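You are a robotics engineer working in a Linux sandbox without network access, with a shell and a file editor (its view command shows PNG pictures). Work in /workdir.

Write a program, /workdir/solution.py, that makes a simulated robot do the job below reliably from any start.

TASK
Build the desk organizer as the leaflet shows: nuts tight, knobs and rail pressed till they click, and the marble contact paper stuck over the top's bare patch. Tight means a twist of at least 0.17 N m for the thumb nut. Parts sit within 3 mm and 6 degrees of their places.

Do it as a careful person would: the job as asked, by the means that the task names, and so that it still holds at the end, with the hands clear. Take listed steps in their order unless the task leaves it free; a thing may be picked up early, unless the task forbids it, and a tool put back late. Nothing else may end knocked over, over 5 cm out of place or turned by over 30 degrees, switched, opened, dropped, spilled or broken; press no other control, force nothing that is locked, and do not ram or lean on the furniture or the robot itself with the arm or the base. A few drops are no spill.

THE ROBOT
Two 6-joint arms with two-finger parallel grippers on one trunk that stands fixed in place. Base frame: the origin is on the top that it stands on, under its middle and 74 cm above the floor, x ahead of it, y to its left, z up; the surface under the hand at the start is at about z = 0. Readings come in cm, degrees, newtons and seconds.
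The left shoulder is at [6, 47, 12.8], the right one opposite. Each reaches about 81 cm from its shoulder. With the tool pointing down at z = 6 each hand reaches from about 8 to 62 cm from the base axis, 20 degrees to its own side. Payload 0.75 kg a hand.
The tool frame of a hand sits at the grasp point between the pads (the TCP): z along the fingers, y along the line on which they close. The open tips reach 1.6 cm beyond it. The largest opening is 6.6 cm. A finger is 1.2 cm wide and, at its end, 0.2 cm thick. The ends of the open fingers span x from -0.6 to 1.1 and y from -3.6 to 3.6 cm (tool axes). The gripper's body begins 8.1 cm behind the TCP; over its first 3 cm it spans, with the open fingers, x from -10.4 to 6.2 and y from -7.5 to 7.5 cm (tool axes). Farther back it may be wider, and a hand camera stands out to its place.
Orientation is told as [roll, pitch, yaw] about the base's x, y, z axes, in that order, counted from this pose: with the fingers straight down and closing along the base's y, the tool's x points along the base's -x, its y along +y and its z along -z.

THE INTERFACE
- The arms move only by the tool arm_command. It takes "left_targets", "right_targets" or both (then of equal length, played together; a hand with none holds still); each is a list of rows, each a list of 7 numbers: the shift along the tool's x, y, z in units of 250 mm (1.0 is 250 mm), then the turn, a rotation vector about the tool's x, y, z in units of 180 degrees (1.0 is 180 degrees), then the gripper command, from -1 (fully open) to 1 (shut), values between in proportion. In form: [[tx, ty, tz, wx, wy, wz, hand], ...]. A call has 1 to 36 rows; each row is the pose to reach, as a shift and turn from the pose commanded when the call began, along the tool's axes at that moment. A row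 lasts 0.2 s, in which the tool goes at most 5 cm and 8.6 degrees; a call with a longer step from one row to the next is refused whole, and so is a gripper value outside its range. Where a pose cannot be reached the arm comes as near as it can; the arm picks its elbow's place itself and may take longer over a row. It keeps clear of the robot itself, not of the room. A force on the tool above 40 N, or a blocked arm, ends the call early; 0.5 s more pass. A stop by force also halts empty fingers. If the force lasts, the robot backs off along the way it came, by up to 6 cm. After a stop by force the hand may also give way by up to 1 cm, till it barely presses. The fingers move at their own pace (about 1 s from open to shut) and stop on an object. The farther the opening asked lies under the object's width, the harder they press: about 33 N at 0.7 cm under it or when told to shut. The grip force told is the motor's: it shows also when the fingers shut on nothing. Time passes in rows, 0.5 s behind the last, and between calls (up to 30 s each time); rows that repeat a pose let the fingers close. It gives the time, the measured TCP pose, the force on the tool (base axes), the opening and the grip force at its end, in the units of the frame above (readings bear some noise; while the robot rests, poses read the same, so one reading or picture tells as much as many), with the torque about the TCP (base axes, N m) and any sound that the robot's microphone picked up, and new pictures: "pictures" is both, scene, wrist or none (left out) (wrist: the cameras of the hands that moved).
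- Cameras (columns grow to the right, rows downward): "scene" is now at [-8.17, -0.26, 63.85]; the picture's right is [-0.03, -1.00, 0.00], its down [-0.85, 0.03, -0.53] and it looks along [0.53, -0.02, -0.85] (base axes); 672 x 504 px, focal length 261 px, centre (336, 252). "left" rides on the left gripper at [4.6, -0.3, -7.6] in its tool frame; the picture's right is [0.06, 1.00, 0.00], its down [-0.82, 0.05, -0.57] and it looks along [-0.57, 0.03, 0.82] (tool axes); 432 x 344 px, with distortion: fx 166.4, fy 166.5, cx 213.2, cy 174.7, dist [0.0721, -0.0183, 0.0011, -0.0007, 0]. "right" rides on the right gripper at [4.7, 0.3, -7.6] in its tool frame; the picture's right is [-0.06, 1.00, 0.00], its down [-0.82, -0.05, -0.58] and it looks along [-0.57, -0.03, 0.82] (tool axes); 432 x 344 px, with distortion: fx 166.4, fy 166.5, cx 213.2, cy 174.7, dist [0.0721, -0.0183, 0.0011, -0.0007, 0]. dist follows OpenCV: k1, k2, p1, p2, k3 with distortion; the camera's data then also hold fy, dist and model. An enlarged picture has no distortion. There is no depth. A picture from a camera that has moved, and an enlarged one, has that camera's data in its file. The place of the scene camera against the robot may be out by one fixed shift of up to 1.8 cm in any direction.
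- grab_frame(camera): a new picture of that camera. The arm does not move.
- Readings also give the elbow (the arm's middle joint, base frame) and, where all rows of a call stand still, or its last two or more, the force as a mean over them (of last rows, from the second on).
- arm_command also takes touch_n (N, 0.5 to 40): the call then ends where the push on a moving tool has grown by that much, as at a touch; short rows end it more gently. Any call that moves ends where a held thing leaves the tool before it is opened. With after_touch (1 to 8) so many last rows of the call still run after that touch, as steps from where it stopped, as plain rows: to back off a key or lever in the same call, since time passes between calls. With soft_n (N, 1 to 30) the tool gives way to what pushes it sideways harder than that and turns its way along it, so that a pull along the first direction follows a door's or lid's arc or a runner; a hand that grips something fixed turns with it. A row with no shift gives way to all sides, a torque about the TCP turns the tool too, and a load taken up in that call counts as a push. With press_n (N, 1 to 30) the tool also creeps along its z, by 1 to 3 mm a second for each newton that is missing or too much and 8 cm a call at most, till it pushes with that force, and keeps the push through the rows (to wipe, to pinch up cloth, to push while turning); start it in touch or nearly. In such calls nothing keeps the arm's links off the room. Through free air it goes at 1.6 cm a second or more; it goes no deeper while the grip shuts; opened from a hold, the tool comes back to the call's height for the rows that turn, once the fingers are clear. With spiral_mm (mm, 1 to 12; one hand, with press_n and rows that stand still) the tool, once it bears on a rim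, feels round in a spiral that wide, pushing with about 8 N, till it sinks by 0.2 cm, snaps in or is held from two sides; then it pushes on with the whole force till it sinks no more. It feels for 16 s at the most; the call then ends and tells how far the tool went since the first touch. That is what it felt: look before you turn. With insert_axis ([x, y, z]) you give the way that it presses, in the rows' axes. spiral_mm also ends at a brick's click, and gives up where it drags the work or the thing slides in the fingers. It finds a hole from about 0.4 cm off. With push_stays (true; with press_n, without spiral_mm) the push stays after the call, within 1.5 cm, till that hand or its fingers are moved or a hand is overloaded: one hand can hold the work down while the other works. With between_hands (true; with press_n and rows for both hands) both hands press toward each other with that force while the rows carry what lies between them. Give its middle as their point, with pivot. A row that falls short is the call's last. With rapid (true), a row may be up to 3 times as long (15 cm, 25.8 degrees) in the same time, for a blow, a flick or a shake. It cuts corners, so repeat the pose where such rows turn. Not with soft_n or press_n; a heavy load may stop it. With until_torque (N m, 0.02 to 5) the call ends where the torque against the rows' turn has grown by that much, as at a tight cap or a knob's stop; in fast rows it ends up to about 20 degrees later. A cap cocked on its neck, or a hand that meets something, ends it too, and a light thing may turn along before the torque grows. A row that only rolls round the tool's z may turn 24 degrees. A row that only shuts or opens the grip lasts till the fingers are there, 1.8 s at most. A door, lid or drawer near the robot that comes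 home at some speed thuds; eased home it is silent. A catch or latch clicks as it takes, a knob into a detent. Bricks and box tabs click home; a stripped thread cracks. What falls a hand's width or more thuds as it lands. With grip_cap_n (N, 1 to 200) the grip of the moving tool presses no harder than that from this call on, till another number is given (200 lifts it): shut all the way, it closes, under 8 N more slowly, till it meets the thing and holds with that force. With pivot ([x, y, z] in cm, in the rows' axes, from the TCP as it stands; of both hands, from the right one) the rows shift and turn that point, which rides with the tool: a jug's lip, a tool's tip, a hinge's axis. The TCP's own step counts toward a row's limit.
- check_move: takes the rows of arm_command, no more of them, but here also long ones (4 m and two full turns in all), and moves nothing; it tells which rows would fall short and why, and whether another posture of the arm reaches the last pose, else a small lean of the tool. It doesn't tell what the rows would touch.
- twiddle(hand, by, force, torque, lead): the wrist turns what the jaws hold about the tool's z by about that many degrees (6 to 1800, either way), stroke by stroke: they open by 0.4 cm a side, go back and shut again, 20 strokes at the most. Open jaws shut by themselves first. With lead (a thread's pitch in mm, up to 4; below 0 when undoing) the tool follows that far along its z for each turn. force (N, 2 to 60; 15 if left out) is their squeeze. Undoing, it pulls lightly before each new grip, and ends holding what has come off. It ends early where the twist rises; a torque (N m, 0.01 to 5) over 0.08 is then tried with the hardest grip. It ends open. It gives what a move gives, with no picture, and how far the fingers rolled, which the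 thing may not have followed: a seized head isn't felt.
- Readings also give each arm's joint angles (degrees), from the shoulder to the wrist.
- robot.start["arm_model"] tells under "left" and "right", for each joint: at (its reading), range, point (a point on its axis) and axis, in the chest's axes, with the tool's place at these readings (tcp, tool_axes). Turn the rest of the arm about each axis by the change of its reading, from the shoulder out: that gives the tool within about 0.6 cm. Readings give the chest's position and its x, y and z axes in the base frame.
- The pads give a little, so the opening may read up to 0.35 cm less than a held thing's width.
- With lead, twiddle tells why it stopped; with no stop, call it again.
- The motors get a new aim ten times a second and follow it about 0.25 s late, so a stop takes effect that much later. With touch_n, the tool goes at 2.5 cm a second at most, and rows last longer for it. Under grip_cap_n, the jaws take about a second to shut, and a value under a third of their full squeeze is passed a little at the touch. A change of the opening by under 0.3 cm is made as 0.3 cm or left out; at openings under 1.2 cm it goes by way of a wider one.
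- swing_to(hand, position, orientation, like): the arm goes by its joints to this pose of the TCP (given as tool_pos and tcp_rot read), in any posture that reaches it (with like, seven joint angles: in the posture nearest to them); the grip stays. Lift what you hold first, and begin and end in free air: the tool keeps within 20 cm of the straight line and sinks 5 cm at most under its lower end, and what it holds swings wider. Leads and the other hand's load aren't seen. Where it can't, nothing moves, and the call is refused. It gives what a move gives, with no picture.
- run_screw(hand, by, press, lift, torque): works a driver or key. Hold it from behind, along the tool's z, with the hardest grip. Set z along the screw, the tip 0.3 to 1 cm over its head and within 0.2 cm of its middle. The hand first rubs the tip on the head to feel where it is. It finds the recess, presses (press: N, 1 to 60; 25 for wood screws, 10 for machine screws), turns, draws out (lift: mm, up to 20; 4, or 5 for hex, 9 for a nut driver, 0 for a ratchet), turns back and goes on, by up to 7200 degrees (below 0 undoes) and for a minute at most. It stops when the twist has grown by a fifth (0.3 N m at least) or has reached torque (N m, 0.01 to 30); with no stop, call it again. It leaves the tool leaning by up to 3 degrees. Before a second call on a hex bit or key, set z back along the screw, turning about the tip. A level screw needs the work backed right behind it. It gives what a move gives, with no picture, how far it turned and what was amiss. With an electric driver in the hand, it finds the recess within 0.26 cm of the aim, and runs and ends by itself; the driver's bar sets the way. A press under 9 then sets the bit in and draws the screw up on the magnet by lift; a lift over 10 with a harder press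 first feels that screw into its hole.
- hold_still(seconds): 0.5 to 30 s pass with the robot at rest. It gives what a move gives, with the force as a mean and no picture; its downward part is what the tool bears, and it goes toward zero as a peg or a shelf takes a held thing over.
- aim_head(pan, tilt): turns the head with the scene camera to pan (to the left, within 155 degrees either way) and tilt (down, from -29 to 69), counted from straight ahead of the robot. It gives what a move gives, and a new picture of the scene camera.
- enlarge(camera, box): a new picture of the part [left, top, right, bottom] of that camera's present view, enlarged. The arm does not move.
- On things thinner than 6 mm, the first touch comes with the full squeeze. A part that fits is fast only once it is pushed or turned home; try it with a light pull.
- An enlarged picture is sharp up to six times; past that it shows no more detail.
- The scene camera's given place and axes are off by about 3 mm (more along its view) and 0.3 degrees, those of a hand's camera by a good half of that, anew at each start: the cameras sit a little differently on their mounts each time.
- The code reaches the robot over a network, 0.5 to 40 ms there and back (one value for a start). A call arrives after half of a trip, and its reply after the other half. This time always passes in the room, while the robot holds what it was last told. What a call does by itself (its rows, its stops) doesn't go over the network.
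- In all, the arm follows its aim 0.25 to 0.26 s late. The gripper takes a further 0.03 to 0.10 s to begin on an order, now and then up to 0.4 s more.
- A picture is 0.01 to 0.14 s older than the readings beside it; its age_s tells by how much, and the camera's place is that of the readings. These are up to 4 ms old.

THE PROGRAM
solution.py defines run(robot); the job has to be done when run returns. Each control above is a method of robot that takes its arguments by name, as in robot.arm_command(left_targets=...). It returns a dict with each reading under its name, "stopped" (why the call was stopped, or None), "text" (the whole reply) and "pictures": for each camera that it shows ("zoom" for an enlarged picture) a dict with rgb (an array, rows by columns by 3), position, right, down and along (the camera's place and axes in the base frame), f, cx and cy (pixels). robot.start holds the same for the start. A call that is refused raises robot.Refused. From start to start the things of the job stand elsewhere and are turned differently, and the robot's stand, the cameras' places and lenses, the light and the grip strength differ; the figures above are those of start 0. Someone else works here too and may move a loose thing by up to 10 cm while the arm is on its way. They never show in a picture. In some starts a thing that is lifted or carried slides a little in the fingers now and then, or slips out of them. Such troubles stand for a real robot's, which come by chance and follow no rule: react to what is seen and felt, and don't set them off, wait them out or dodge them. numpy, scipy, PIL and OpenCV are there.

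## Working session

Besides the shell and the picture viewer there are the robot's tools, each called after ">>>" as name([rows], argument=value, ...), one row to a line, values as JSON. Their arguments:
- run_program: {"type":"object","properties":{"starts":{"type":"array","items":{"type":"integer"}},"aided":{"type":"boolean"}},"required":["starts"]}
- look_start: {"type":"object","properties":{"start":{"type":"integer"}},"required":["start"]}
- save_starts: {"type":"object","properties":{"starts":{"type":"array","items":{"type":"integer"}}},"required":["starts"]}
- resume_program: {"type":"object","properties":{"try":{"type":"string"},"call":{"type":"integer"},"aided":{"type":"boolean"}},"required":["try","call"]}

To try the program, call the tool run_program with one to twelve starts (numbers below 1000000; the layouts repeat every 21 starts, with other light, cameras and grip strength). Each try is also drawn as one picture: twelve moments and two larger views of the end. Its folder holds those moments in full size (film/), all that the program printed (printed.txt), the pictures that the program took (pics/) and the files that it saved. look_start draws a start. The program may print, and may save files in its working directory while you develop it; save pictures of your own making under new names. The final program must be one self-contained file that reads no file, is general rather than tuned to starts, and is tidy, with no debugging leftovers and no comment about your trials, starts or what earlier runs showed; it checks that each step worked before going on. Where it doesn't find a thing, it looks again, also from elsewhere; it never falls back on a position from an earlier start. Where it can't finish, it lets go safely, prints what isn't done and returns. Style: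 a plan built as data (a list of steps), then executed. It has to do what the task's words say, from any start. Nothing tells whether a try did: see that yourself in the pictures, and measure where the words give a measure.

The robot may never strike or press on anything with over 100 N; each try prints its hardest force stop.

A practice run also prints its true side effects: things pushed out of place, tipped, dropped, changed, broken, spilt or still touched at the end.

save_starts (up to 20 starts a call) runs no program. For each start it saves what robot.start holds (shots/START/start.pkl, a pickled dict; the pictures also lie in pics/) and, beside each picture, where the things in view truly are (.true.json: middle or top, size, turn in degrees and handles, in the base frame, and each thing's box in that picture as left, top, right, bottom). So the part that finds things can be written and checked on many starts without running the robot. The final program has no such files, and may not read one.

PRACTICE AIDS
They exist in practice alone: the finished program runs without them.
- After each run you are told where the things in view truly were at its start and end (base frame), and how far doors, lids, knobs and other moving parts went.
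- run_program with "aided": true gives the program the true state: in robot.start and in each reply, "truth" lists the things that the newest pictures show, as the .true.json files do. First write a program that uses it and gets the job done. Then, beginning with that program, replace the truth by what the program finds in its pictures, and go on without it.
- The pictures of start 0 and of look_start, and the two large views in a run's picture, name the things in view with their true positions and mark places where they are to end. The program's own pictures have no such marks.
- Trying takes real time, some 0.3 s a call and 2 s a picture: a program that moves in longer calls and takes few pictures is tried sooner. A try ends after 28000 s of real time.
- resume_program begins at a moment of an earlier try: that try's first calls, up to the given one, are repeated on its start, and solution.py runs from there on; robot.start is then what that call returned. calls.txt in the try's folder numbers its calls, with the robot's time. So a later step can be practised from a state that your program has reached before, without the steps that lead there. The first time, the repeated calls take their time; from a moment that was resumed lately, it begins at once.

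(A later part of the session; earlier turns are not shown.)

```bash
cd /workdir; cat src/h_steps.py
```

```text
from g_skills import *


# ----------------------------------------------------------------------------
# The steps of the leaflet.
# ----------------------------------------------------------------------------

TIGHT = 0.17
ROLL_FRICTION = 0.13


def survey(desk, _kind, _seat):
    """Finds the things on the desk, and calibrates the cameras and the arms on the base."""
    for arm in desk.arms:
        arm.swing(Arm.REST)
    desk.scene = desk.robot.aim_head(pan=0, tilt=55)["pictures"]["scene"]
    desk.parts = [desk.base]
    view = desk.overview()
    find_base(desk, view)
    desk.calibrate([])
    view.pose = desk.scene_pose()
    hunt(desk, view, [None], THINGS)
    desk.fixtures += [(pose(bag.pose[:3, 3]) @ place, half) for bag in desk.of_kind("bag") for place, half in SURROUNDINGS]
    desk.calibrate(desk.arms)
    if not desk.measure([desk.look(desk.base.corners())], {desk.base: 0.2}, 0.75):
        raise Trouble("the base has moved")


def best_base_pose(desk):
    """Where the base had best stand so that the arms can bring every part to it."""
    model = copy.copy(desk)
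    model.base, roof = Part("base", desk.base.pose), Part("top", np.eye(4), TOP_SEAT)
    model.parts = furniture = desk.of_kind(*FURNITURE, "rail")
    places, halves = zip(*model.blocks(*desk.of_kind("rail")), *desk.fixtures)
    jobs = [(step, part, all_stops(model, part, take_site(part), desk.arms, 9.0))
            for step in PLAN if step.bring in (fit_wall, fit_top, lay_paper, fit_rail) for part in desk.of_kind(step.kind)[:1]]

    def trouble(T):
        room = distances(desk.base.corners(T), places, halves).min()
        return (4 + norm([(T[0, 3] - 30) / 10, (T[1, 3] - 1) / 16]) + abs(yaw_of(T) + 90) / 20 + ramp(room, 2.5, 0) ** 2
                + 999 * (room < 0.7))

    def job_costs(T):
        model.parts = [*furniture, model.base, roof]
        model.set_base(T)
        for step in PLAN:
            if step.bring in (fit_drawer, fit_knob):
                stops = all_stops(model, Part(step.kind, lifted(T, 99)), seat_site(step.kind, T @ step.seat), desk.arms, 0.0)
                yield stops[0].cost / 2 if stops else 25
        for step, part, takes in jobs:
            model.parts = [*furniture, model.base] + [roof] * (step.kind not in PANELS)
            # The base creeps while the walls go in, and there is little room to spare for the top.
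            creeps = [flat_pose(k, 1.2, -1.5 * k) for k in (-1, 1)] if step.kind == "top" else spins(1)
            cost = max(direct_leg(model, part, takes, seat_site(step.kind, T @ creep @ step.seat))[0] for creep in creeps)
            yield min(cost, 9 if step.kind == "rail" else 25)

    poses = itertools.starmap(flat_pose, itertools.product(range(17, 35), range(-14, 11), range(-105, -14, 15)))
    options = [(20 * (abs(wrap(yaw_of(desk.base.pose) + 70)) > 45), desk.base.pose),
               *sorted(((trouble(T), T) for T in poses), key=lambda option: option[0])]
    best = (300, desk.base.pose)
    for tries in range(200):
        if best[0] < max(min(15 + tries, 32), options[0][0]):
            break
        cost, T = options[0]
        for cost in itertools.accumulate(job_costs(T), initial=cost):
            if cost > best[0]:
                break
        else:
            best = (cost, T)
        note('trial', T[:2, 3], yaw_of(T), np.array([cost]))
        options = [(cost, other) for cost, other in options if norm((other - T)[:2, 3]) > 2.5 or other[:2, 0] @ T[:2, 0] < 0.99]
    return best[1]


def set_out_base(desk, kind, _seat):
    target = best_base_pose(desk)
    if target is not desk.base.pose:
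        set_down(desk, *fetch(desk, kind, seat_site(kind, target)))
    desk.clear_view()
    if not desk.measure([desk.look(desk.base.corners(), border=2)], {desk.base: 1.5}):
        raise Trouble("the base is not where it was put")


def fit_wall(desk, kind, seat):
    """Dips one corner into the slot, draws it against the slot's side and then its end, and lowers the other corner."""
    job = Fitting(desk, kind, desk.base, seat)
    arm, half = job.arm, SHAPES[kind].boxes[0][1]
    signs = np.array([-1 if apply(job.stop.hold.tool, PAD)[0] > 0.5 else 1, np.sign(job.stop.spin[1, 1]), 1])
    corner = half * signs * [1, 1, -1]

    def tipped(x, y, z, lean, dip):
        return (pose(signs * [x, y, z + SLOT_DEPTH]) @ turn_about(corner, EY, signs[0] * dip)
                @ turn_about(corner, EX, -signs[1] * lean))

    def lower(moves):
        """Makes these moves, and gives how high each end then is over the slot's floor."""
        for move in moves:
            arm.move(job.tool(move), speed=2)
            note('    way', (job.offset(corner) - SLOT_DEPTH * EZ) * signs)
        desk.put(job.part, job.part.pose @ twist(twist_of(inv(job.part.pose) @ job.place) * [0, 0, 1, 0, 1, 0]))
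        job.look(0.25, least=0.8)
        note('  down', job.offset(corner) * signs, job.offset(corner * [-1, 1, 1]) * signs)
        return [job.offset(half * [k, 0, -1])[2] for k in (-1, 1)]

    # The long back panel turns level in the fingers as it goes down, so there the hand keeps some of its dip.
    dip, (inset, slide, kept) = 4, (-0.3, 0.5, 0.0) if kind == "upright" else (-0.2, 0.55, 2.0)
    arm.move(job.tool(tipped(-0.45, inset, 1.5, WALL_LEAN, dip)), rest=1)
    job.watch(job.part.corners(shift(z=0.8)), job.place[:3, 1])
    for beyond, farther in ((0.3, 0.0), (0.45, 0.3), (0.2, -0.1), (0.35, 0.5)):
        for doubt, height in ((1.3, 0.5), (0.3, 0.2)):
            job.look(doubt)
            job.line_up(tipped(-0.45, inset, height, WALL_LEAN, dip), 0.08, point=corner)
        job.line_up(tipped(-0.45, inset, -0.22, WALL_LEAN, dip), 0.15, 1.5, corner)
        note('    way', 'dipped', (job.offset(corner) - SLOT_DEPTH * EZ) * signs)
        way = [(-0.45, beyond, -0.5, WALL_LEAN, dip)] * 2 + [(-0.45, 0.15, -0.6 + 0.03 * kept, 1, dip)]
        way += [(slide + farther, 0, -0.5 - 0.07 * kept, 0, dip), (slide + farther, 0, -0.6 - 0.1 * kept, 0, (dip + kept) / 2)]
        way += [(x, 0, z - 0.2 * kept, 0, kept) for x, z in ((0.3, -0.8), (0.1, -0.95), (0.1, -0.7))]
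        ends = lower([tipped(*point) for point in way])
        if min(ends) < 0.35 < max(ends):
            # One end rides on the deck, so the other is drawn against its own end of the slot.
            low = np.sign(ends[0] - ends[1])
            ends = lower([shift(0.55 * low - job.offset()[0], 0, -0.1) @ inv(job.place) @ job.part.pose,
                          *(shift(x * low, 0, z) @ turn(EY, -low * kept / 2) for x, z in ((0.4, -0.1), (0.1, -0.3), (0, -0.1)))])
        if max(ends) < 0.35:
            return job.let_go()
        TRUTH(desk, kind)
        arm.move(lifted(arm.tool, 1.5), job.tool(tipped(-0.45, inset, 1.0, WALL_LEAN, dip)), rest=1, speed=4)
    raise Trouble(f"the {kind} does not go into its slot")


def dab(desk, top, spots, depth=0.4):
    """Presses the shut fingertips on these spots of the top, one after the other."""
    middle = np.append(np.mean(spots, axis=0), 0.4)
    moves = [pose(top.pose[:3, :3] @ (np.append(spot, 0.4) - middle)) for spot in spots]
    stop = reach_for(desk, top, touches(middle, -EZ, (0, 12, 24)),
                     [pose(1.15 * move[:3, 3] + EZ) for move in sorted(moves, key=lambda move: -norm(move[:3, 3]))[:4]])
    desk.measure([desk.look(top.corners(), eye) for eye in (stop.arm, None)], {desk.base: 0.6} | ({top: 0.5} if top.seat[2, 3] > ROOF - 0.2 else {}))
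    stop.arm.move(*(lifted(move @ top.pose @ stop.hold.tool, height) for move in moves
                    for height in (0.6, 0.6, -depth, -depth, 0.6)), *stop.arm.exit, speed=9, rest=1)
    return [desk.look(top.corners(), eye) for eye in (stop.arm, None)]


def fit_top(desk, kind, seat):
    """Threads the top onto the studs, front edge down, and lets it slide off the fingers."""
    job = Fitting(desk, kind, desk.base, seat)
    job.arm.move(job.tool(shift(z=3.0) @ turn(EX, 8)), rest=1)
    job.watch(np.vstack([job.part.corners(shift(z=2.0)), desk.base.corners(inv(seat))]), job.place[:3, 0])
    job.eyes = [job.helper, None] if job.helper in job.eyes else [None]
    job.look(1.3)
    for radius in (0.08, 0.25, 0.4):
        job.line_up(shift(z=2.1) @ turn(EX, 8), 0.05, 0.3)
        job.look()
        job.line_up(shift(z=2.1) @ turn(EX, 8), 0.05, 0.3)
        circle = [pose(apply(spin, [radius, 0, 1.5])) @ turn(EX, 8) for spin in spins(8)]
        way = [shift(z=1.5) @ turn(EX, 8), *circle, shift(z=1.15) @ turn(EX, 10)]
        job.arm.move(*(job.tool(move) for move in way), speed=2)
        job.look(0.5)
        note('  studs', [job.offset(k * STUD_X * EX).round(2) for k in (-1, 1)])
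        if max(job.offset(k * STUD_X * EX)[2] for k in (-1, 1)) < 1.6:
            return job.let_go(shift(z=0.4))
        job.arm.move(lifted(job.arm.tool, 1.2), speed=3, rest=1)
        job.look(0.8)
    raise Trouble("the top does not go onto the studs")


def seat_top(desk, kind, seat):
    top = desk.seated(kind, seat)
    TRUTH(desk, kind)
    views = dab(desk, top, [(0, 2), (-5, 0), (5, 0)], 0.5 + (top.seat - seat)[2, 3])
    desk.put(top, desk.base.pose @ seat)
    desk.measure(views, {desk.base: 0.4, top: 0.4})


def regrip(arm, middle, angle):
    """Takes hold of a nut anew, with the wrist rolled to this angle."""
    if arm.width < 2.1:
        raise Trouble("the fingers came off the nut")
    arm.grip(NUT_HOLD.opening)
    arm.roll(angle - arm.rolled)
    arm.settle(frame(middle, -EZ, arm.tool[:3, 1]), np.zeros(3), tolerance(EZ, 0.1, 0.15, 1.5), 3)
    if arm.grip(0.0) < 2.1:
        raise Trouble("the fingers missed the nut")


def wind(arm, strokes):
    """Turns the nut between the fingers clockwise, in short bites once it resists. Tells whether it came up tight."""
    middle, free, bites = arm.tool[:3, 3].copy(), [ROLL_FRICTION] * 5, []
    for _ in range(strokes):
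        regrip(arm, middle, 90 * (len(bites) % 2) - 160)
        middle[2] = max(middle[2] - 0.07, ROOF + NUT_HOLD.tool[2, 3] - 0.1)
        if bites:
            middle[:2] = arm.tool[:2, 3]
        while arm.rolled < 125:
            torque = arm.roll(21 if bites and bites[-1] > 1.5 * TIGHT else 39.5)[arm.name + "_torque"][2]
            friction = min(np.median(free), 1.25 * ROLL_FRICTION)
            if torque > friction + 0.7 * TIGHT:
                bites.append(torque - friction)
                note('  bite', arm.name, arm.rolled, np.median(free), bites[-1], arm.width, arm.tool[:3, 3] - middle, arm.heard)
                break
            free = [*free, torque][:13]
        if np.greater(bites, 1.15 * TIGHT).sum() >= 6:
            return True
    return False


def start_nut(desk, kind, seat):
    """Sets a nut on its stud and runs it most of the way down; one nut tightened alone would lever the top up."""
    job = Fitting(desk, kind, desk.base, seat)
    job.hover(STUD_TOP - ROOF + 0.2, border=5)
    job.feel_in(STUD_TOP - ROOF, 0.3)
    job.release(shift(z=0.2))
    wind(job.arm, 5)
    job.let_go(shift(z=0.2))


def tighten_nuts(desk, kind, _seat):
    """Each hand takes a nut. While one turns, the other holds the organizer, with its long side turned away."""
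    nuts, angles = sorted(desk.of_kind(kind), key=lambda nut: -nut.pose[1, 3]), {}
    for arm, nut, other in zip(desk.arms, nuts, nuts[::-1]):
        desk.put(nut, pose(nut.pose[:3, 3]))
        reach_for(desk, nut, [NUT_HOLD], arms=[arm])
        desk.measure([desk.look(nut.corners(), eye, 5) for eye in (arm, None)], {desk.base: 0.5, nut: 0.5})
        x, y, _ = apply(inv(arm.tool), other.pose[:3, 3])
        arm.hold, angles[arm] = NUT_HOLD, np.clip(wrap(arm.rolled + np.degrees(np.arctan2(y, x))), -155, 155)
        arm.roll(angles[arm] - arm.rolled)
        T = frame(apply(nut.pose, NUT_HOLD.tool[:3, 3]), -EZ, arm.tool[:3, 1])
        arm.exit = [lifted(T, 3)]
        arm.move(T, speed=4)
        arm.settle(T, np.zeros(3), tolerance(EZ, 0.06, 0.1, 1.0))
        arm.grip(0.0)
    for arm, nut in zip(desk.arms, nuts):
        middle = np.append(arm.tool[:2, 3], ROOF + NUT_HOLD.tool[2, 3])
        if not nut.fast:
            if not wind(arm, 25):
                raise Trouble("a nut does not come up tight")
            nut.fast, nut.seat[2, 3] = True, ROOF
            regrip(arm, middle, angles[arm])
    for arm, nut in zip(desk.arms, nuts):
        let_go(desk, arm, nut)


def lay_paper(desk, kind, seat):
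    """Trails the sheet onto the top on its far edge, where the glue does not take, and keeps it in line while tipping it flat."""
    job = Fitting(desk, kind, desk.seated("top", TOP_SEAT), inv(TOP_SEAT) @ seat)
    arm = job.arm
    job.part.grasp = inv(lifted(job.stop.tool, -1.2)) @ job.place
    arm.move(*(job.tool(move) for move in TRAIL[::-1]), speed=6, rest=2)
    job.watch(job.part.corners(TRAIL[0]), EZ)
    job.eyes = [job.helper, None] if job.helper in job.eyes else [None]
    job.look(1.2)
    job.line_up(TRAIL[0], 0.05, 0.3, PAPER_EDGE)
    for angle in (13, 11, 9, 7, 5.2, 3.5):
        job.look()
        arm.take_stock()
        arm.move(job.tool(page(angle)), speed=1, rest=1)
        note('   page', angle, job.offset(PAPER_EDGE), twist_of(inv(job.place) @ job.part.pose)[3:])
    for _ in range(3):
        job.look()
        if max(norm(job.offset(PAPER_EDGE + x * EX)[:2]) for x in (-7, 7)) < 0.17:
            break
        job.line_up(page(4), 0.05, 0.4, PAPER_EDGE)
    TRUTH(desk, kind)
    for angle in (1.5, -1.5):
        arm.take_stock()
        arm.move(job.tool(page(angle)), speed=0.6, rest=2)
        note('   page', angle, job.offset(PAPER_EDGE), twist_of(inv(job.place) @ job.part.pose)[3:])
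    job.release()
    job.part.fast, job.host.shape = True, make_top()
    arm.opening, arm.exit = 1.2, []
    arm.move(lifted(arm.tool, 0.2), rest=3)
    arm.back_off(3.5)


def smooth_paper(desk, _kind, _seat):
    """Dabs the sheet down all over, from the middle outwards."""
    spots = [(side * x, PATCH_Y + y) for side in (-1, 1) for x in np.linspace(0.8, 7, 5) for y in (-1.8, 1.8)]
    dab(desk, desk.seated("top", TOP_SEAT), spots)


def fit_rail(desk, kind, seat):
    job = Fitting(desk, kind, desk.seated("top", TOP_SEAT), inv(TOP_SEAT) @ seat)
    job.hover(PEG + 0.2, angle=0.25)
    job.feel_in(PEG, 0.22, wiggle=0.6)
    job.part.fast = press(job.arm, PAD, -EZ, (6, 10))
    job.let_go(shift(z=0.1))


def click_rail(desk, kind, seat):
    """The bar would slip in the fingers before the pegs click, so the shut tips press on its middle, crosswise."""
    rail = desk.seated(kind, seat)
    if rail.fast:
        return
    stop = reach_for(desk, rail, [hold for hold in touches([0, 0, 4.1], -EZ, (0, 12, 24)) if abs(hold.tool[1, 0]) > 0.97])
    arm, arm.heard = stop.arm, ""
    desk.measure([desk.look(rail.corners(), eye, 3) for eye in (arm, None)], {desk.base: 0.5, rail: 0.2})
    T = rail.pose @ stop.hold.tool
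    arm.move(lifted(T, 0.5), speed=5)
    arm.settle(lifted(T, 0.3), TIP, tolerance(EZ, 0.07, 0.15, 1.5))
    arm.nudge(TIP, [-0.6 * EZ], tolerance(EZ, 0.03, 0.1, 2.0))
    rail.fast = press(arm, TIP, -EZ, (7, 12, 16, 20, 23, 26, 29))
    arm.back_off(3)
    if not rail.fast:
        raise Trouble("the rail did not click")
    desk.put(rail, desk.base.pose @ seat)


def fit_drawer(desk, kind, seat):
    """Steers one back corner into the bay, then the other, and slides the drawer in as far as the fingers allow."""
    job = Fitting(desk, kind, desk.base, seat)
    arm, corner = job.arm, np.array([3.5, 0, -4.85])
    arm.move(job.tool(shift(0, 0.5, 11.2)), rest=1)
    job.watch(job.part.corners(shift(z=8)), EZ)
    job.look(0.8)

    def steered(x, z, yaw):
        return shift(x, 0.3, z) @ turn_about(corner, EY, yaw)

    job.line_up(steered(-0.45, 10.1, 5), 0.06, point=corner)
    job.look()
    entry = [steered(-0.45, 9.3, 5)] * 2 + [steered(0.4, 9.3, 5)] * 2 + [steered(0.3, 8.0, 3)]
    for way in (entry, [steered(0.05, 7.3, 0), inv(job.planned) @ job.stop.place]):
        arm.move(*(job.tool(move) for move in way), speed=3)
        job.look(0.6)
        if job.offset(corner)[2] > way[-1][2, 3] + 0.65:
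            raise Trouble("the drawer caught on its bay")
    job.let_go(shift(z=job.offset()[2]))


def shut_drawer(desk, kind, seat):
    """Pushes with the fingertips: upright while the drawer is far out, then slanting to get under the top's edge."""
    drawer, outward = desk.seated(kind, seat), -desk.base.pose[:3, 1]
    for height, leans, short in ((0.2, (60, 70), 2.2), (-1.3, (40, 50, 60), -0.3)):
        out = (inv(seat) @ drawer.seat)[2, 3]
        if short > 0 and out < short + 1:
            continue
        way = [pose((max(short, 0) - out) * outward), pose(outward)]
        stop = reach_for(desk, drawer, touches([0, height, 4.85], -EZ, leans), way, lead=pose(outward))
        desk.measure([desk.look(desk.base.corners(), eye) for eye in (stop.arm, None)], {desk.base: 0.5})
        T = desk.base.pose @ seat @ shift(z=short) @ stop.hold.tool
        stop.arm.move(pose(outward) @ drawer.pose @ stop.hold.tool, T, T, pose(outward) @ T, speed=4)
        stop.arm.back_off(3)
        desk.put(drawer, desk.base.pose @ seat @ shift(z=max(short + 0.3, 0)))


def fit_knob(desk, kind, seat):
    """Presses a knob into a drawer while the other hand holds the organizer down."""
    drawer, top = desk.seated("drawer", seat), desk.of_kind("top")[0]
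    job = Fitting(desk, kind, drawer, shift(z=4.85 - PEG))
    job.eyes = [job.arm, job.helper, None]
    job.hover(PEG + 0.25, angle=1.0)
    stop = reach_for(desk, top, touches([seat[0, 3] - MIDDLE, 0.5, 0.4], -EZ, (0, 15, 30)), arms=[job.helper])
    job.helper.move(lifted(stop.tool, -0.1), speed=3)
    job.helper.push(TIP, -28 * EZ)
    job.look()
    job.line_up(shift(z=PEG + 0.2), 0.035, 1.0)
    job.feel_in(PEG, 0.2)
    for forces in ((3, 6, 8, 10, 12), (6, 10, 13, 15), (8, 13, 17, 20)):
        if press(job.arm, job.part.grasp[:3, 3], -job.place[:3, 2], forces):
            job.part.fast = True
            job.let_go()
            return job.helper.move(*job.helper.exit)
        job.look()
        job.circle(0.25)
    raise Trouble("the knob did not click")


def fit_cup(desk, kind, seat):
    job = Fitting(desk, kind, desk.base, seat)
    job.hover(DECK - seat[2, 3] + 0.2)
    job.feel_in(DECK - seat[2, 3], 0.25)
    job.let_go()


# ----------------------------------------------------------------------------
# The plan, and its execution.
# ----------------------------------------------------------------------------

@dataclass
class Step:
    """bring takes a part of this kind to its seat on the base, finish does the rest; then it may be so many cm proud."""
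    name: str
    kind: str = None
    seat: np.ndarray = None
    bring: object = None
    finish: object = None
    proud: float = 0.3


SIDES = (("left", -1), ("right", 1))
BAYS = [(side, shift(MIDDLE + 4 * k, -0.2, DECK + 2.35) @ turn(EX, 90)) for side, k in SIDES]
PLAN = [
    Step("look over the desk", finish=survey),
    Step("set out the base", "base", finish=set_out_base),
    *(Step(f"fit the {side} upright", "upright", flat_pose(MIDDLE + 8 * k, -0.4, -90 if k < 0 else 90, 3.8), fit_wall)
      for side, k in (("left", -1), ("middle", 0), ("right", 1))),
    Step("fit the back panel", "back", shift(MIDDLE, 4.9, 3.8), fit_wall),
    Step("lay the top on", "top", TOP_SEAT, fit_top, seat_top),
    *(Step(f"start the {side} nut", "nut", shift(MIDDLE + k * STUD_X, 0, ROOF), start_nut, proud=1.2) for side, k in SIDES),
    Step("tighten the nuts", "nut", finish=tighten_nuts),
    Step("stick the paper over the patch", "paper", shift(MIDDLE, PATCH_Y, ROOF), lay_paper, smooth_paper),
    Step("press the rail in", "rail", shift(MIDDLE, RAIL_Y, ROOF - PEG), fit_rail, click_rail),
    *(Step(f"slide the {side} drawer in", "drawer", bay, fit_drawer, shut_drawer) for side, bay in BAYS),
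    *(Step(f"press the {side} knob in", "knob", bay @ shift(z=4.85 - PEG), fit_knob) for side, bay in BAYS),
    Step("set the tall cup in", "tall cup", shift(12.5, 2.9, 1.0), fit_cup),
    Step("set the short cup in", "short cup", shift(12.5, -2.9, 1.0), fit_cup),
]


def misfit(part, seat):
    """How far a part is beside its seat and proud of it, and how much it is tilted."""
    off = inv(seat) @ part.seat
    return norm(off[:2, 3]), off[2, 3], angle_between(off[:3, 2], EZ)


def inspect(desk, step, proud):
    """Raises Trouble unless the step's part is seen in its seat. One that has missed it counts as loose again."""
    desk.clear_view()
    part = desk.seated(step.kind, step.seat)
    believed, limits = part.seat, (0.3 if part.kind == "paper" else 0.45, proud, 3 + 10 * proud)
    views = [desk.look(part.corners(), border=6)]
    fine = desk.measure(views, {desk.base: 0.6, part: 0.5}) and np.less(misfit(part, step.seat), limits).all()
    note('  sits', part.kind, np.array(misfit(part, step.seat)), part.support)
    desk.put(part, desk.base.pose @ believed)
    if fine:
        return
    check_base(desk)
    views = [desk.look(part.corners(), border=6)]
    for arm in desk.nearest_arms(part.corners()):
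        if desk.watch(arm, part.corners(), desk.base.pose[:3, 0 if part.kind == "upright" else 1]):
            views.append(desk.look(part.corners(), arm, 6))
            desk.retire(arm)
            break
    for seat, doubt in [(believed, 0.5)] + [(believed @ shift(z=out), 1.5) for out in (0, 2.5, 5)]:
        desk.put(part, desk.base.pose @ seat)
        if desk.measure(views, {desk.base: 0.6, part: doubt}):
            beside, above, tilt = misfit(part, step.seat)
            note('  sits2', part.kind, np.array(misfit(part, step.seat)), part.support)
            if np.less((beside, above, tilt), limits).all():
                return
            if not part.fast and (beside > 0.6 or not step.finish):
                part.seat = None
            raise Trouble(f"the {part.kind} sits {10 * np.hypot(beside, above):.0f} mm and {tilt:.0f} degrees off its place")
    desk.put(part, desk.base.pose @ believed)
    if not part.fast:
        desk.lose(part)
        find(desk, part.kind)
        desk.parts += [part] * (missing(desk, part.kind) > 0)
    raise Trouble(f"the {part.kind} is not to be seen in its place")


def perform(desk, step):
    if step.kind:
        check_desk(desk)
    if step.bring and not desk.seated(step.kind, step.seat):
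        step.bring(desk, step.kind, step.seat)
    if step.bring and step.finish and not desk.seated(step.kind, step.seat).fast:
        inspect(desk, step, 8.0)
    if step.finish:
        step.finish(desk, step.kind, step.seat)
    if step.bring:
        inspect(desk, step, step.proud)


def withdraw(desk):
    """Takes both hands out of the work, with whatever they still hold."""
    for arm in desk.arms:
        with contextlib.suppress(Trouble, desk.robot.Refused):
            if arm.held and arm.grip(0.0) < arm.hold.width / 2 - 0.1:
                desk.lose(arm.held)
                arm.held = None
            if not arm.held and arm.opening == 0 and arm.width > 0.2:
                arm.grip(min(arm.width + 1.2, OPEN))
            if arm.exit:
                arm.move(*arm.exit, speed=4)
    with contextlib.suppress(Trouble, desk.robot.Refused):
        desk.clear_view()


def attempt(desk, step):
    """Tries a step a few times, in other postures where there are any. Gives what was wrong in the end, or None."""
    for arm in desk.arms:
        arm.shunned = []
    for tries in itertools.count(1):
        desk.last_stop = None
        try:
            return perform(desk, step)
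        except (Trouble, ValueError, desk.robot.Refused) as flaw:
            FAILED(desk, step, flaw)
            part = step.bring and desk.seated(step.kind, step.seat)
            if tries >= (2 if part and part.fast else 7):
                return flaw
            if desk.last_stop:
                desk.last_stop.arm.shunned += [desk.last_stop.q] * (5 if isinstance(flaw, OutOfReach) else 1)
        finally:
            withdraw(desk)


def empty_hands(desk):
    """Puts down whatever the hands still hold."""
    for arm in desk.arms:
        if arm.held:
            with contextlib.suppress(Trouble, desk.robot.Refused):
                park(desk, arm.held, [])
            withdraw(desk)


def run(robot):
    desk = Desk(robot)
    for k, step in enumerate(PLAN):
        flaw = attempt(desk, step)
        if flaw:
            print(f"Not done: {step.name} ({flaw}).")
        if flaw and not (step.bring and desk.seated(step.kind, step.seat)):
            empty_hands(desk)
            for later in PLAN[k + 1:]:
                print(f"Not done: {later.name}.")
            return


def SNAP(*_):
    pass


TRUTH = FAILED = SNAP
```

```bash
cd /workdir; cat src/g_skills.py
```

```text
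from f_plan import *


# ----------------------------------------------------------------------------
# Taking parts up, carrying them, and lining them up with their seats.
# ----------------------------------------------------------------------------

def approach(desk, stop, T, opening=None):
    """Travels to a pose in free air next to a stop; the hand returns there if anything goes wrong."""
    desk.last_stop, path = stop, stop.arm.follow([T], stop.q)
    if path is None:
        raise OutOfReach(f"the {stop.arm.name} arm does not reach that far")
    desk.travel(stop.arm, path[-1], opening, rest=1)
    stop.arm.exit = [T]


def confirm(desk, part, arm):
    """Takes a close look at a part that the hand is about to grip."""
    views = [desk.look(part.corners(), eye, 1.5) for eye in (arm, None)]
    if not desk.measure(views, {part: 1.0}):
        if part is not desk.base and not desk.holder(part):
            desk.lose(part)
            hunt(desk, desk.look(part.corners(), arm, 4), [arm, None], [part.kind])
        raise Trouble(f"the {part.kind} is not where it was")
    if part.kind == "drawer":
        place, support = part.pose, part.support
        desk.put(part, place @ turn(EZ, 180))
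        if desk.measure(views, {part: 0.5}, support + 0.03):
            raise Trouble("the drawer is the other way round")
        desk.put(part, place)


def pick(desk, part, stop):
    """Takes a part from where it rests, or from the other hand."""
    arm, hold, giver = stop.arm, stop.hold, desk.holder(part)
    if not giver:
        desk.put(part, stop.place)
        desk.retire(arm.partner)
    approach(desk, stop, stop.tool @ shift(z=-8 if part is desk.base else -3.5), min(hold.opening + 1.5, OPEN))
    confirm(desk, part, arm)
    part.home = part.home or Site([part.pose])
    T = part.pose @ hold.tool
    arm.opening = hold.opening
    arm.move(T @ shift(z=-3), T, speed=6)
    arm.settle(T, PAD, tolerance(T[:3, 2], 0.08, 0.15, 0.7), 2)
    width = arm.grip(0.0)
    note('  gripped', part.kind, width, twist_of(inv(T) @ arm.tool))
    if abs(width - hold.width + 0.1) > 0.3:
        arm.grip(hold.opening)
        raise Trouble(f"the fingers missed the {part.kind}")
    part.grasp = twist(twist_of(inv(arm.tool) @ T) * [1, 0, 1, 0, 1, 0]) @ inv(hold.tool)
    if part is desk.base:
        part.grasp = turn_about(PAD, EX, -BASE_DROOP * hold.tool[1, 0]) @ part.grasp
    part.seat, arm.held, arm.hold, arm.exit = None, part, hold, [stop.way[-1] @ T]
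    if giver:
        let_go(desk, giver, part)
    arm.move(*(move @ T for move in stop.way), speed=6)


def let_go(desk, arm, part):
    """Opens the fingers, wider where there is room, and draws them back."""
    roomy = [opening for opening in np.minimum(arm.hold.opening + np.array([0.7, 1.4]), OPEN)
             if min(desk.clearances(arm, [arm.q], opening, but=[part]).values()) > 0.5]
    arm.held, arm.exit = None, []
    arm.grip(max(roomy, default=arm.hold.opening))
    arm.back_off(8 if part is desk.base else 3.5)


def set_down(desk, part, stop):
    arm = stop.arm
    approach(desk, stop, lifted(stop.tool, 7 if part is desk.base else 4))
    desk.measure([desk.look(part.corners(), eye, 1.5) for eye in (arm, None)], {part: 1.3})
    T = stop.place @ inv(part.grasp)
    if part.kind in PANELS:
        arm.settle(lifted(T, 2), apply(inv(T), stop.place[:3, 3] * [1, 1, 0]), tolerance(EZ, 0.06, 0.15, 0.5))
        arm.move(lifted(T, 1.2), speed=2)
    else:
        arm.settle(lifted(T, 2), PAD, tolerance(EZ, 0.5, 0.5, 2), 2)
    arm.settle(lifted(T, 0.3), PAD, tolerance(EZ, 0.2, 0.1, 0.7), 3)
    arm.nudge(PAD, [-0.45 * EZ], tolerance(EZ, 0.03, 0.1, 0.7))
    let_go(desk, arm, part)
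    desk.put(part, stop.place)


def work_space(place):
    """The box round the base, at this pose, that is to stay free of loose parts."""
    return place @ shift(y=-6), np.array([17.0, 15.0, 30.0])


def present_hold(arm):
    """The hand's hold as it is after the part has slid in the fingers."""
    return arm.hold if arm.held.kind == "paper" else replace(arm.hold, tool=inv(arm.held.grasp))


def park(desk, part, avoid, holds=None, turns=None):
    """Puts a part, held or not, on a free spot outside these boxes; a panel goes back into the rack if it can."""
    arm = desk.holder(part)
    takes = [] if arm else [take for take in all_stops(desk, part, take_site(part, holds), desk.arms, 4) if not take.blockers]
    spots = [part.home] * (part.kind in PANELS) + free_spots(desk, part, [part.pose[:3, 3]], 20, avoid, turns)
    for limit, spot, take in itertools.product((5, 25), spots, takes[:10] or [None]):
        down = (take or arm) and best_stop(desk, take.arm if take else arm, part, take.hold if take else present_hold(arm), spot, limit)
        if down and not down.blockers:
            note('park', part.kind, part.pose[:2, 3], down.place[:2, 3])
            if take:
                pick(desk, part, take)
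            return set_down(desk, part, down)
    raise Trouble(f"the {part.kind} cannot be put out of the way")


def fetch(desk, kind, site):
    """Gets a loose part of this kind into a hold in which it can be left at the site. Gives the part and that stop."""
    avoid = [work_space(site.places[0] if kind == "base" else desk.base.pose)]
    for arm in desk.arms:
        if arm.held:
            fits = arm.held.kind == kind and arm.hold in site.holds
            leave = fits and best_stop(desk, arm, arm.held, present_hold(arm), site, 7.0 if kind in SMALL else 99.0)
            if leave and not leave.blockers:
                return arm.held, leave
            park(desk, arm.held, avoid)
    if not desk.loose(kind):
        find(desk, kind)
    for _ in range(8):
        astray = [part for part in desk.loose(kind) if gap(part.pose, site.places[0])[0] < 4]
        legs = [(*best_leg(desk, part, site), part) for part in astray or desk.loose(kind)]
        cost, stops, direct, part = min(legs, key=lambda leg: leg[0], default=(0, [None], False, None))
        if stops[0] is None and part and part.toppled:
            turns = [turn(EZ, yaw) @ lifted(FALLEN[kind][0], 0.2) for yaw in (-90, -60, -120)]
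            park(desk, part, [(desk.base.pose, [21, 12, 30]), (part.pose, [3, 3, 3])], RIGHTING[kind], turns)
            continue
        if stops[0] is None:
            desk.parts = [part for part in desk.parts if part is desk.base or part not in desk.loose(kind)]
            desk.lost ^= {kind}
            raise Trouble(f"no {kind} is in sight and within reach")
        take, *passing, leave = stops
        note('leg', kind, direct, take.arm.name, cost, take.hold.cost, *(stop.q for stop in stops), [p.kind for p in take.blockers + leave.blockers])
        if take.blockers or leave.blockers:
            park(desk, (take.blockers + leave.blockers)[0], avoid + take.shadow() + leave.shadow())
            continue
        pick(desk, part, take)
        if passing:
            approach(desk, passing[0], passing[0].tool)
            pick(desk, part, passing[1])
        if direct:
            return part, leave
        set_down(desk, part, leave)
    raise Trouble(f"the {kind} cannot be brought into a good hold")


def reach_for(desk, part, holds, way=(), arms=None, lead=np.eye(4)):
    """Brings an empty hand next to the easiest of these holds on a seated part, and gives that stop."""
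    stops = all_stops(desk, part, Site([part.pose], list(way), holds, beside=bool(arms)), arms or desk.arms, 0.0)
    if not stops:
        raise Trouble(f"the {part.kind} is out of reach")
    stop = stops[0]
    note('reach', part.kind, stop.arm.name, stop.cost, stop.q, [p.kind for p in stop.blockers])
    if not arms:
        for blocker in stop.blockers:
            park(desk, blocker, [work_space(desk.base.pose), *stop.shadow()])
        desk.retire(stop.arm.partner)
    approach(desk, stop, lead @ stop.tool @ shift(z=-3), stop.hold.opening)
    return stop


def press(arm, point, way, forces):
    """Pushes harder and harder till a snap has been heard, and eases off. Tells whether it has."""
    for force in forces:
        if "snap" not in arm.heard:
            reply = arm.push(point, force * way)
            note('  press', force, arm.tool[:3, 3], reply[arm.name + '_contact_force'], arm.heard)
    arm.push(point, 0 * way)
    return "snap" in arm.heard


class Fitting:
    """A part that is fetched and held before its seat on a host. Offsets count in the seat's axes."""

    def __init__(self, desk, kind, host, seat):
        site = seat_site(kind, host.pose @ seat)
        self.part, self.stop = fetch(desk, kind, site)
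        self.desk, self.host, self.arm, self.seat = desk, host, self.stop.arm, seat @ self.stop.spin
        self.helper, self.eyes, self.planned, self.arm.heard = self.arm.partner, [self.arm, None], self.place, ""
        desk.retire(self.helper)
        approach(desk, self.stop, site.way[-1] @ self.stop.tool)

    @property
    def place(self):
        return self.host.pose @ self.seat

    def tool(self, offset=np.eye(4)):
        return self.place @ offset @ inv(self.part.grasp)

    def offset(self, point=(0, 0, 0)):
        return apply(inv(self.place) @ self.part.pose, point) - point

    def watch(self, points, side):
        """Lets the other hand look on as well, if it can."""
        self.focus = apply(self.place, points)
        if self.desk.watch(self.helper, self.focus, side, beside=self.stop.path[:3]):
            self.eyes[1] = self.helper

    def look(self, doubt=0.3, border=3.5, least=FOUND):
        views = [self.desk.look(self.focus, eye, border) for eye in self.eyes]
        for doubt, least in ((doubt, least), (1.0, FOUND), (2.5, FOUND)):
            hosts = {self.host: 0.5 * doubt} if self.host.kind == "drawer" else {}
            if self.desk.measure(views, {self.desk.base: 0.5 * doubt, **hosts, self.part: doubt}, least):
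                return note('  seen', twist_of(inv(self.place) @ self.part.pose))
        raise Trouble(f"the {self.part.kind} or its seat is not to be seen")

    def line_up(self, offset, across, angle=0.6, point=(0, 0, 0)):
        T = self.tool(offset)
        if gap(T, self.arm.tool)[0] > 0.35:
            self.arm.move(T, speed=5)
        self.arm.settle(T, apply(self.part.grasp, point), tolerance(self.place[:3, 2], across, 0.1, angle))
        note('  lined', twist_of(inv(self.place @ offset) @ self.part.pose))

    def hover(self, height, across=0.035, angle=0.6, border=3.5):
        """Holds the part that high over its seat, lined up by eye."""
        self.arm.exit.insert(0, self.tool(shift(z=height + 0.8)))
        self.arm.move(self.arm.exit[0], rest=1)
        self.watch(self.part.corners(shift(z=height)), self.place[:3, 0] if self.part.kind == "rail" else self.arm.tool[:3, 1])
        for doubt in (1.3, 0.3):
            self.look(doubt, border)
            self.line_up(shift(z=height), across, angle)

    def circle(self, radius, wiggle=0.0):
        """Leads the part once round the axis of its seat, bearing on lightly and turning it to and fro by wiggle degrees."""
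        axes, home = self.place[:3, :3], -self.offset() * [1, 1, 0] - 0.1 * EZ
        ring = [np.append(axes @ (home + radius * np.array([np.cos(a), np.sin(a), 0])), wiggle * np.sin(2 * a) * axes[:, 2])
                for a in np.radians(np.arange(0, 361, 45))]
        self.arm.nudge(self.part.grasp[:3, 3], ring + [axes @ home], tolerance(axes[:, 2], 0.03, 0.1, 0.3 if wiggle else 2.0))

    def feel_in(self, rim, depth, wiggle=0.0):
        """Lowers the part along its z onto the rim of its hole and circles there till it has sunk by depth."""
        axis = self.place[:3, 2]
        self.arm.nudge(self.part.grasp[:3, 3], [axis * (rim - 0.5 - self.offset()[2])], tolerance(axis, 0.03, 0.1, 0.3 if wiggle else 2.0))
        for radius in (0.2, 0.3, 0.4, 0.5):
            note('  feel', self.offset())
            if self.offset()[2] > rim - depth:
                self.circle(radius, wiggle)
        if self.offset()[2] > rim - depth:
            raise Trouble(f"the {self.part.kind} did not find its way in")

    def release(self, offset=np.eye(4)):
        """Notes that the part now rests on the organizer, this far from its seat."""
        self.arm.held = None
        self.part.seat = inv(self.desk.base.pose) @ self.place @ offset
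        self.desk.set_base(self.desk.base.pose)

    def let_go(self, offset=np.eye(4)):
        self.release(offset)
        let_go(self.desk, self.arm, self.part)
```

```bash
cd /workdir; cat src/f_plan.py
```

```text
from e_survey import *


# ----------------------------------------------------------------------------
# Ways to hold each part, and the choice among them.
# ----------------------------------------------------------------------------

@dataclass(eq=False)
class Hold:
    """The tool's pose in a part's frame, the part's width there, and how far the fingers open for it."""
    tool: np.ndarray
    width: float
    opening: float
    cost: float


def fan(point, inward, closing, width, play, leans, cost=0.0):
    """Holds with the pads at a point of a part, leaning about the line on which they close."""
    return [Hold(frame(point, rotation(lean * closing) @ inward, side * closing) @ pose(-PAD), width,
                 min(width + play, OPEN), cost + (lean / 45) ** 2) for lean in leans for side in (-1, 1)]


def sidelong(points, width, play, depth):
    """Holds on a part that lies on its side, across its z, with the tips this far beyond each of the points."""
    holds = []
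    for point, side, lean in itertools.product(points, (-EY, EY), (-45, -30, 0, 30, 45)):
        short = 0.8 * np.cos(np.radians(lean)) + 0.5 * np.sin(np.radians(abs(lean))) - depth
        holds += fan(point + short * side, -side, EZ, width, play, [lean])
    return holds


def touches(point, way, leans):
    """Shut fingers with their tips on a point of a part, which they are to push along way."""
    holds = []
    for lean, spin, roll in itertools.product(leans, spins(12), spins(4)):
        T = frame(point, way, np.roll(way, 1)) @ spin @ turn(EY, lean) @ roll
        reach = 0.45 * abs(way @ T[:3, 0]) + 0.2 * abs(way @ T[:3, 1])
        holds.append(Hold(pose(-reach * way) @ T @ pose(-TIP), 0.0, 0.0, (lean / 45) ** 2))
    return holds


LEANS = range(-60, 61, 15)
BASE_DROOP = 2.6
WALL_LEAN = 18
NUT_HOLD = Hold(frame([0, 0, 2.2], -EZ, EY), 2.5, 3.8, 0.0)
HOLDS = {
    "base": fan([MIDDLE + STUD_X, 0, 2.8], -EZ, EX, 0.6, 2.0, [0]),
    "upright": [h for x in (-2.5, 0, 2.5) for h in fan([x, 0, 1.5], -EZ, EY, 0.8, 1.4, LEANS, 0.5 * abs(x))],
    "back": [h for x in (-4, 4) for h in fan([x, 0, 1.8], -EZ, EY, 0.4, 0.9, LEANS)],
    "top": [h for x in (-5, -3.5, -2, 0, 4)
            for h in fan([x, 4.6, 0], -EY, EZ, 0.8, 0.8, (-45, -15, 0, 15, 30, 38, 45, 52, 60), 0.03 * x ** 2)],
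    "nut": [NUT_HOLD],
    "paper": [Hold(shift(6.3, 0, 0.15) @ turn(EY, -bend) @ flat_pose(0.8, -2.8, yaw) @ h.tool, 0.1, 1.4 + bend / 28,
                   ((yaw - 70) / 45) ** 2)
              for bend in (25, 35) for yaw in (45, 60, 75, 90, 105) for h in fan([0, 0, 0], EY, EZ, 0, 0, [0])],
    "rail": [h for x in (-4, 0, 4) for h in fan([x, 0, 3.8], -EZ, EY, 0.6, 1.6, LEANS, 0.2 * abs(x))],
    "drawer": fan([0, 0, 4.2], -EZ, EY, 4.7, 1.8, LEANS) + fan([0, 1.3, 4.4], -EY, EZ, 0.9, 1.2, range(-45, 46, 15))
    + [h for x in (-3.3, 3.3) for h in fan([x, 0.8, 1.0], -EY, EX, 0.4, 1.4, (20, 30, 40), 1.5)],
    # It is best for the hand's camera to see a knob from the side.
    "knob": [h for side, leans, cost in ((-1, (20, 38, 45, 52, 58), 0), (1, (1, 20, 38, 44, 48), 1.5))
             for h in fan([0, 0, 2.15], -EZ, EY, 1.8, 1.5, leans, cost) if side * h.tool[2, 0] > 0],
    "tall cup": fan([0, 0, 7.6], -EZ, EY, 4.4, 1.2, range(0, 61, 15)),
    "short cup": fan([0, 0, 3.3], -EZ, EY, 4.4, 1.2, range(0, 61, 15)),
}
# These serve to take a part up, but not to fit it.
FIRST_HOLDS = {
    "nut": fan([0, 0, 1.55], -EZ, EY, 2.5, 1.5, (15, 30, 42, 51), 0.5),
    "rail": [Hold(turn_about(3.8 * EZ, EX, roll) @ h.tool, h.width, h.opening, abs(roll) / 10) for roll in (0, -15, 15)
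             for h in sidelong([(x, 0, 3.8) for x in (-4.5, 0, 4.5)], 0.6, 1.0 if roll else 1.6, 0.25 if roll else 0.35)],
    "upright": sidelong([-3.3 * EX, 3.3 * EX], 5.6, 1.0, 0.35),
    "back": sidelong([-2 * EX, 2 * EX], 5.6, 1.0, 0.2),
}
# A round part that has fallen awkwardly is taken like this, and laid down with its head towards the robot.
RIGHTING = {kind: fan([0, 0, foot], EZ, EY, width, 1.2, [45, 55]) + fan([0, 0, head], EZ, EY, HOLDS[kind][0].width, 1.2, [75, 90, 105])
            for kind, foot, width, head in (("nut", 0.4, 1.6, 1.6), ("knob", 0.8, 1.3, 2.15), ("tall cup", 2, 4.4, 4),
                                            ("short cup", 2, 4.4, 2))}
ALIKE = {kind: spins(24 if kind in ROUND else 2 if kind in ("upright", "back", "rail") else 1) for kind in SHAPES}
UP = [shift(z=1.5), shift(z=3.5)]
# A rail that is held from above is leant over on its pegs, and lies down as the fingers leave it.
PUT_DOWN = STANCES | {"rail": [*STANCES["rail"], shift(0, 2, 0.25) @ turn(EX, 45)]}


def page(angle):
    """The paper turned up about its far edge."""
    return turn_about(PAPER_EDGE, EX, -angle)


# The hand peels the paper off its block by one end, and draws it onto the top from beyond the other end.
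PEEL = [shift(-2, 0, 3.5), shift(-7.5, 0, 13), shift(-7.5, 0, 19)]
TRAIL = [page(15) @ shift(x, 0, z) @ turn_about(6.3 * EX, EY, flatter)
         for x, z, flatter in ((0, 0, 0), (-4, 2, 0), (-9, 5, 8), (-14, 8, 15), (-18, 9.5, 20), (-18, 17, 25))]
EXITS = {"base": [shift(z=3), shift(z=7)], "paper": PEEL}
# Where, counted from its seat, a part is let go, and the moves by which it comes there.
ENTRIES = {
    **dict.fromkeys(("upright", "back"), (spins(1), [shift(z=2.8) @ turn(EY, dip) @ turn_about(-2.8 * EZ, EX, -WALL_LEAN)
                                                     for dip in (-6, 6)] + [shift(z=3.5)])),
    "top": ([shift(z=1.2) @ turn(EX, 11)], UP),
    "paper": ([shift(-0.1 - steeper / 100, 0, 1.8) @ turn_about(6.3 * EX, EY, -steeper) for steeper in (0, 12, 24)], TRAIL),
    "drawer": ([shift(0, 0.15, out) for out in (4.0, 4.5, 6.2)], [shift(z=3.5), shift(z=7.5)]),
    "knob": (spins(1), [shift(z=1), shift(z=1.9), shift(0, 3.5, 2.6)]),
}


@dataclass(eq=False)
class Site:
    """Poses in which a part may be taken or left, the best first, and the moves by which it goes from there."""
    places: list
    way: list = field(default_factory=lambda: UP)
    holds: list = None
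    beside: bool = False


def take_site(part, holds=None):
    return Site([part.pose], [part.pose @ move @ inv(part.pose) for move in EXITS.get(part.kind, ())] or UP,
                holds or HOLDS[part.kind] + FIRST_HOLDS.get(part.kind, []))


def seat_site(kind, place):
    offsets, way = ENTRIES.get(kind, (spins(1), UP))
    return Site([place @ offset for offset in offsets], [place @ move @ inv(place) for move in way], HOLDS[kind])


@dataclass(eq=False)
class Stop:
    """An arm with a part at the place where it takes or leaves it, and the loose parts that are in its way."""
    arm: Arm
    hold: Hold
    place: np.ndarray
    spin: np.ndarray
    way: list
    q: np.ndarray
    cost: float
    blockers: list = None
    path: list = None

    @property
    def tool(self):
        return self.place @ self.hold.tool

    def shadow(self):
        """Boxes over the part of the desk that the arm comes close to."""
        points = np.concatenate([self.arm.body(q, hand_points(OPEN)[0])[0] for q in self.path])
        cells = np.unique((points[points[:, 2] < 15, :2] / 4).round(), axis=0)
        return [(shift(*cell), np.array([5.0, 5.0, 40.0])) for cell in 4 * cells]


def strain(arm, q):
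    """How awkward a posture is: near a limit, stretched out, with a straight or twisted wrist, or like one that failed."""
    return (max(1 - arm.kin.slack(q) / 25, 0) + max(2.5 - q[2] / 20, 0) + max(2.5 - abs(q[4]) / 10, 0)
            + (q[3] / 130) ** 2 + (q[5] / 250) ** 2 + 0.5 * (q[4] < 0)
            + sum(3 * ramp(norm(q - other), 40, 10) for other in arm.shunned))


def best_stop(desk, arm, part, hold, site, limit):
    """The easiest way for an arm to have a part in this hold at a site, or None if all cost more than limit."""
    stops = [Stop(arm, hold, place @ spin, spin, site.way, q, strain(arm, q) + rank / len(site.places))
             for rank, place in enumerate(site.places) for spin in (ALIKE[part.kind] if hold.width else spins(1))
             for q in arm.postures(place @ spin @ hold.tool) if q[4] > 0 or part.kind != "paper"]
    best = None
    for stop in sorted(stops, key=lambda stop: stop.cost):
        if stop.cost >= limit:
            break
        path = stop.path = [stop.q]
        for T in [stop.tool @ shift(z=-3)] + [move @ stop.tool for move in stop.way]:
            path.append(None if path[-1] is None else arm.solve(T, path[-1], 100 if part.kind == "paper" else 60))
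        if path[-1] is None:
            continue
        stop.cost += 5 * ramp(min(q[2] for q in path), 36, 22) ** 2 + 2 * ramp(min(map(arm.kin.slack, path)), 15, 0) ** 2
        rooms = {}
        load = part.bulk(inv(hold.tool)) if part.seat is None and gap(stop.place, part.pose)[0] > 0.1 else None
        for piece in (path[:1], path[1:]):
            found = list(desk.clearances(arm, piece, hold.opening, None, [part], site.beside).items())
            if load is not None:
                fixed = [other for other in desk.parts if other is part or other.seat is not None or other.kind not in SMALL]
                loaded = desk.clearances(arm, piece, hold.opening, load, fixed, False)
                found += [(other, room - (other is not FIXED)) for other, room in loaded.items() if other]
            for other, room in found:
                rooms[other] = min(room, rooms.get(other, room))
            stop.blockers = [other for other, room in rooms.items() if room < 0.1]
            if not set(stop.blockers) <= set(desk.loose(*SMALL)):
                break
        else:
            stop.cost += 2 * ramp(min(room for room in rooms.values() if room >= 0.1), 0.9, 0.1) + 4 * len(stop.blockers)
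            stop.cost += 6 * ramp(rooms[FIXED], 2.0, 0.1) ** 2
            if stop.cost < limit:
                best, limit = stop, stop.cost - 0.15
    return best


def all_stops(desk, part, site, arms, leeway):
    """The best stop for each arm and hold, as far as it comes within leeway of the very best."""
    stops, limit = [], 18.0
    for hold, arm in itertools.product(sorted(site.holds, key=lambda hold: hold.cost), arms):
        stop = hold.cost < limit and best_stop(desk, arm, part, hold, site, limit - hold.cost)
        if stop:
            stop.cost += hold.cost
            stops.append(stop)
            limit = min(limit, stop.cost + leeway)
    return sorted(stops, key=lambda stop: stop.cost)


def free_spots(desk, part, near, count, avoid=(), turns=None):
    """Sites on the bare desk where a part can be put down, those first that are nearest to all the points near."""
    spots = SPOTS + EZ
    places, halves = (np.array(column) for column in zip(*desk.blocks(part), *desk.fixtures, *avoid))
    rooms = np.array([distances(spot[None], places, halves).min() for spot in spots]) - np.ptp(BULK[part.kind], axis=0).min() / 2
    costs = np.max([norm(spots[:, :2] - point[:2], axis=1) for point in near], axis=0) + 10 * ramp(rooms, 8, 1)
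    turns = turns or [spin @ stance for stance in PUT_DOWN.get(part.kind, spins(1)) for spin in spins(1 if part.kind in ROUND else 18)]
    sites, open_ = [], (rooms > 2.3) & ~behind_boxes(spots, desk.scene_pose()[:3, 3], desk.blocks(part))
    while open_.any() and len(sites) < count:
        spot = spots[np.argmin(np.where(open_, costs, np.inf))]
        free = [T for T in shift(*spot[:2]) @ turns if distances(part.bulk(T), places, halves).min() > 2.0]
        sites += [Site(free)] if free else []
        open_ &= norm(spots - spot, axis=1) > (4 + len(sites) / 3 if free else 2)
    return sites


def direct_leg(desk, part, takes, end):
    """The cost of the best way from one of the takes straight to the end, and its two stops."""
    best = (25.0, None, None)
    for take in takes:
        leave = take.hold in end.holds and best_stop(desk, take.arm, part, take.hold, end, best[0] - take.cost - 0.15)
        if leave:
            best = (take.cost + leave.cost, take, leave)
    return best


def meeting(desk, part, take, leave):
    """Two stops in free air at which the hand of take can pass a part to the hand of leave, or None."""
    second = apply(leave.hold.tool, hand_points(leave.hold.opening)[0])
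    if take.arm is leave.arm or distances(second, *zip(*hand_boxes(take.hold.tool, take.hold.opening))).min() < 1.2:
        return None
    left, right = (apply(stop.hold.tool, -20 * EZ) for stop in sorted((take, leave), key=lambda stop: stop.arm.name))
    middle, pairs = (take.hold.tool + leave.hold.tool)[:3, 3] / 2, []
    level = TOOL_DOWN @ inv(frame(middle, middle - (left + right) / 2, left - right))
    for x, yaw, pitch, roll in itertools.product((26, 34), (-30, 0, 30), (-60, -30, 0), (-25, 0, 25)):
        place = flat_pose(x, 0, yaw, 21) @ turn(EY, pitch) @ turn(EX, roll) @ level
        pairs += itertools.product(*(
            [Stop(stop.arm, stop.hold, place, np.eye(4), [pose(-5 * (place @ stop.hold.tool)[:3, 2])], q, strain(stop.arm, q), [])
             for q in stop.arm.postures(place @ stop.hold.tool, 15)] for stop in (take, leave)))
    return next((pair for pair in sorted(pairs, key=lambda pair: pair[0].cost + pair[1].cost)[:5] if all(
        min(desk.clearances(stop.arm, [stop.q], OPEN, None, [part], False).values()) > 3 for stop in pair)), None)


def best_leg(desk, part, end):
    """The cost of taking a part to the end, the stops up to where it is first put down, and whether that is the end."""
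    @functools.cache
    def spots(*arms):
        return free_spots(desk, part, [arm.kin.shoulder * [1, 0.25, 0] + 8 * EX for arm in arms], 8)

    @functools.cache
    def halt(stop, spot, k=None):
        """A stop with the same arm and hold at a free spot, or at one of its places."""
        return best_stop(desk, stop.arm, part, stop.hold, spot if k is None else Site([spot.places[k]]), 4.0)

    takes = all_stops(desk, part, take_site(part), desk.arms, 9.0)
    cost, *stops = direct_leg(desk, part, takes, end)
    best, passed = (cost, stops, True), part.kind in ("rail", "upright", "back")
    leaves = all_stops(desk, part, end, desk.arms, 6.0 if passed else 4.0) if cost > 4.5 and part.kind not in ("top", "paper") else []
    for take, leave in sorted(itertools.product(takes, leaves), key=lambda pair: pair[0].cost + pair[1].cost):
        cost = take.cost + leave.cost + 3.0
        pair = passed and cost + 3 < best[0] and meeting(desk, part, take, leave)
        if pair and cost + pair[0].cost + pair[1].cost < best[0]:
            best = (cost + pair[0].cost + pair[1].cost, [take, *pair, leave], True)
        for spot in spots(take.arm, leave.arm) if not passed and cost + 1.5 < best[0] else ():
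            for k in range(len(spot.places)) if cost + 1.5 < best[0] and halt(take, spot) and halt(leave, spot) else ():
                down = halt(leave, spot, k) and halt(take, spot, k)
                if down and cost + down.cost + halt(leave, spot, k).cost < best[0]:
                    best = (cost + down.cost + halt(leave, spot, k).cost, [take, down], False)
    return best
```

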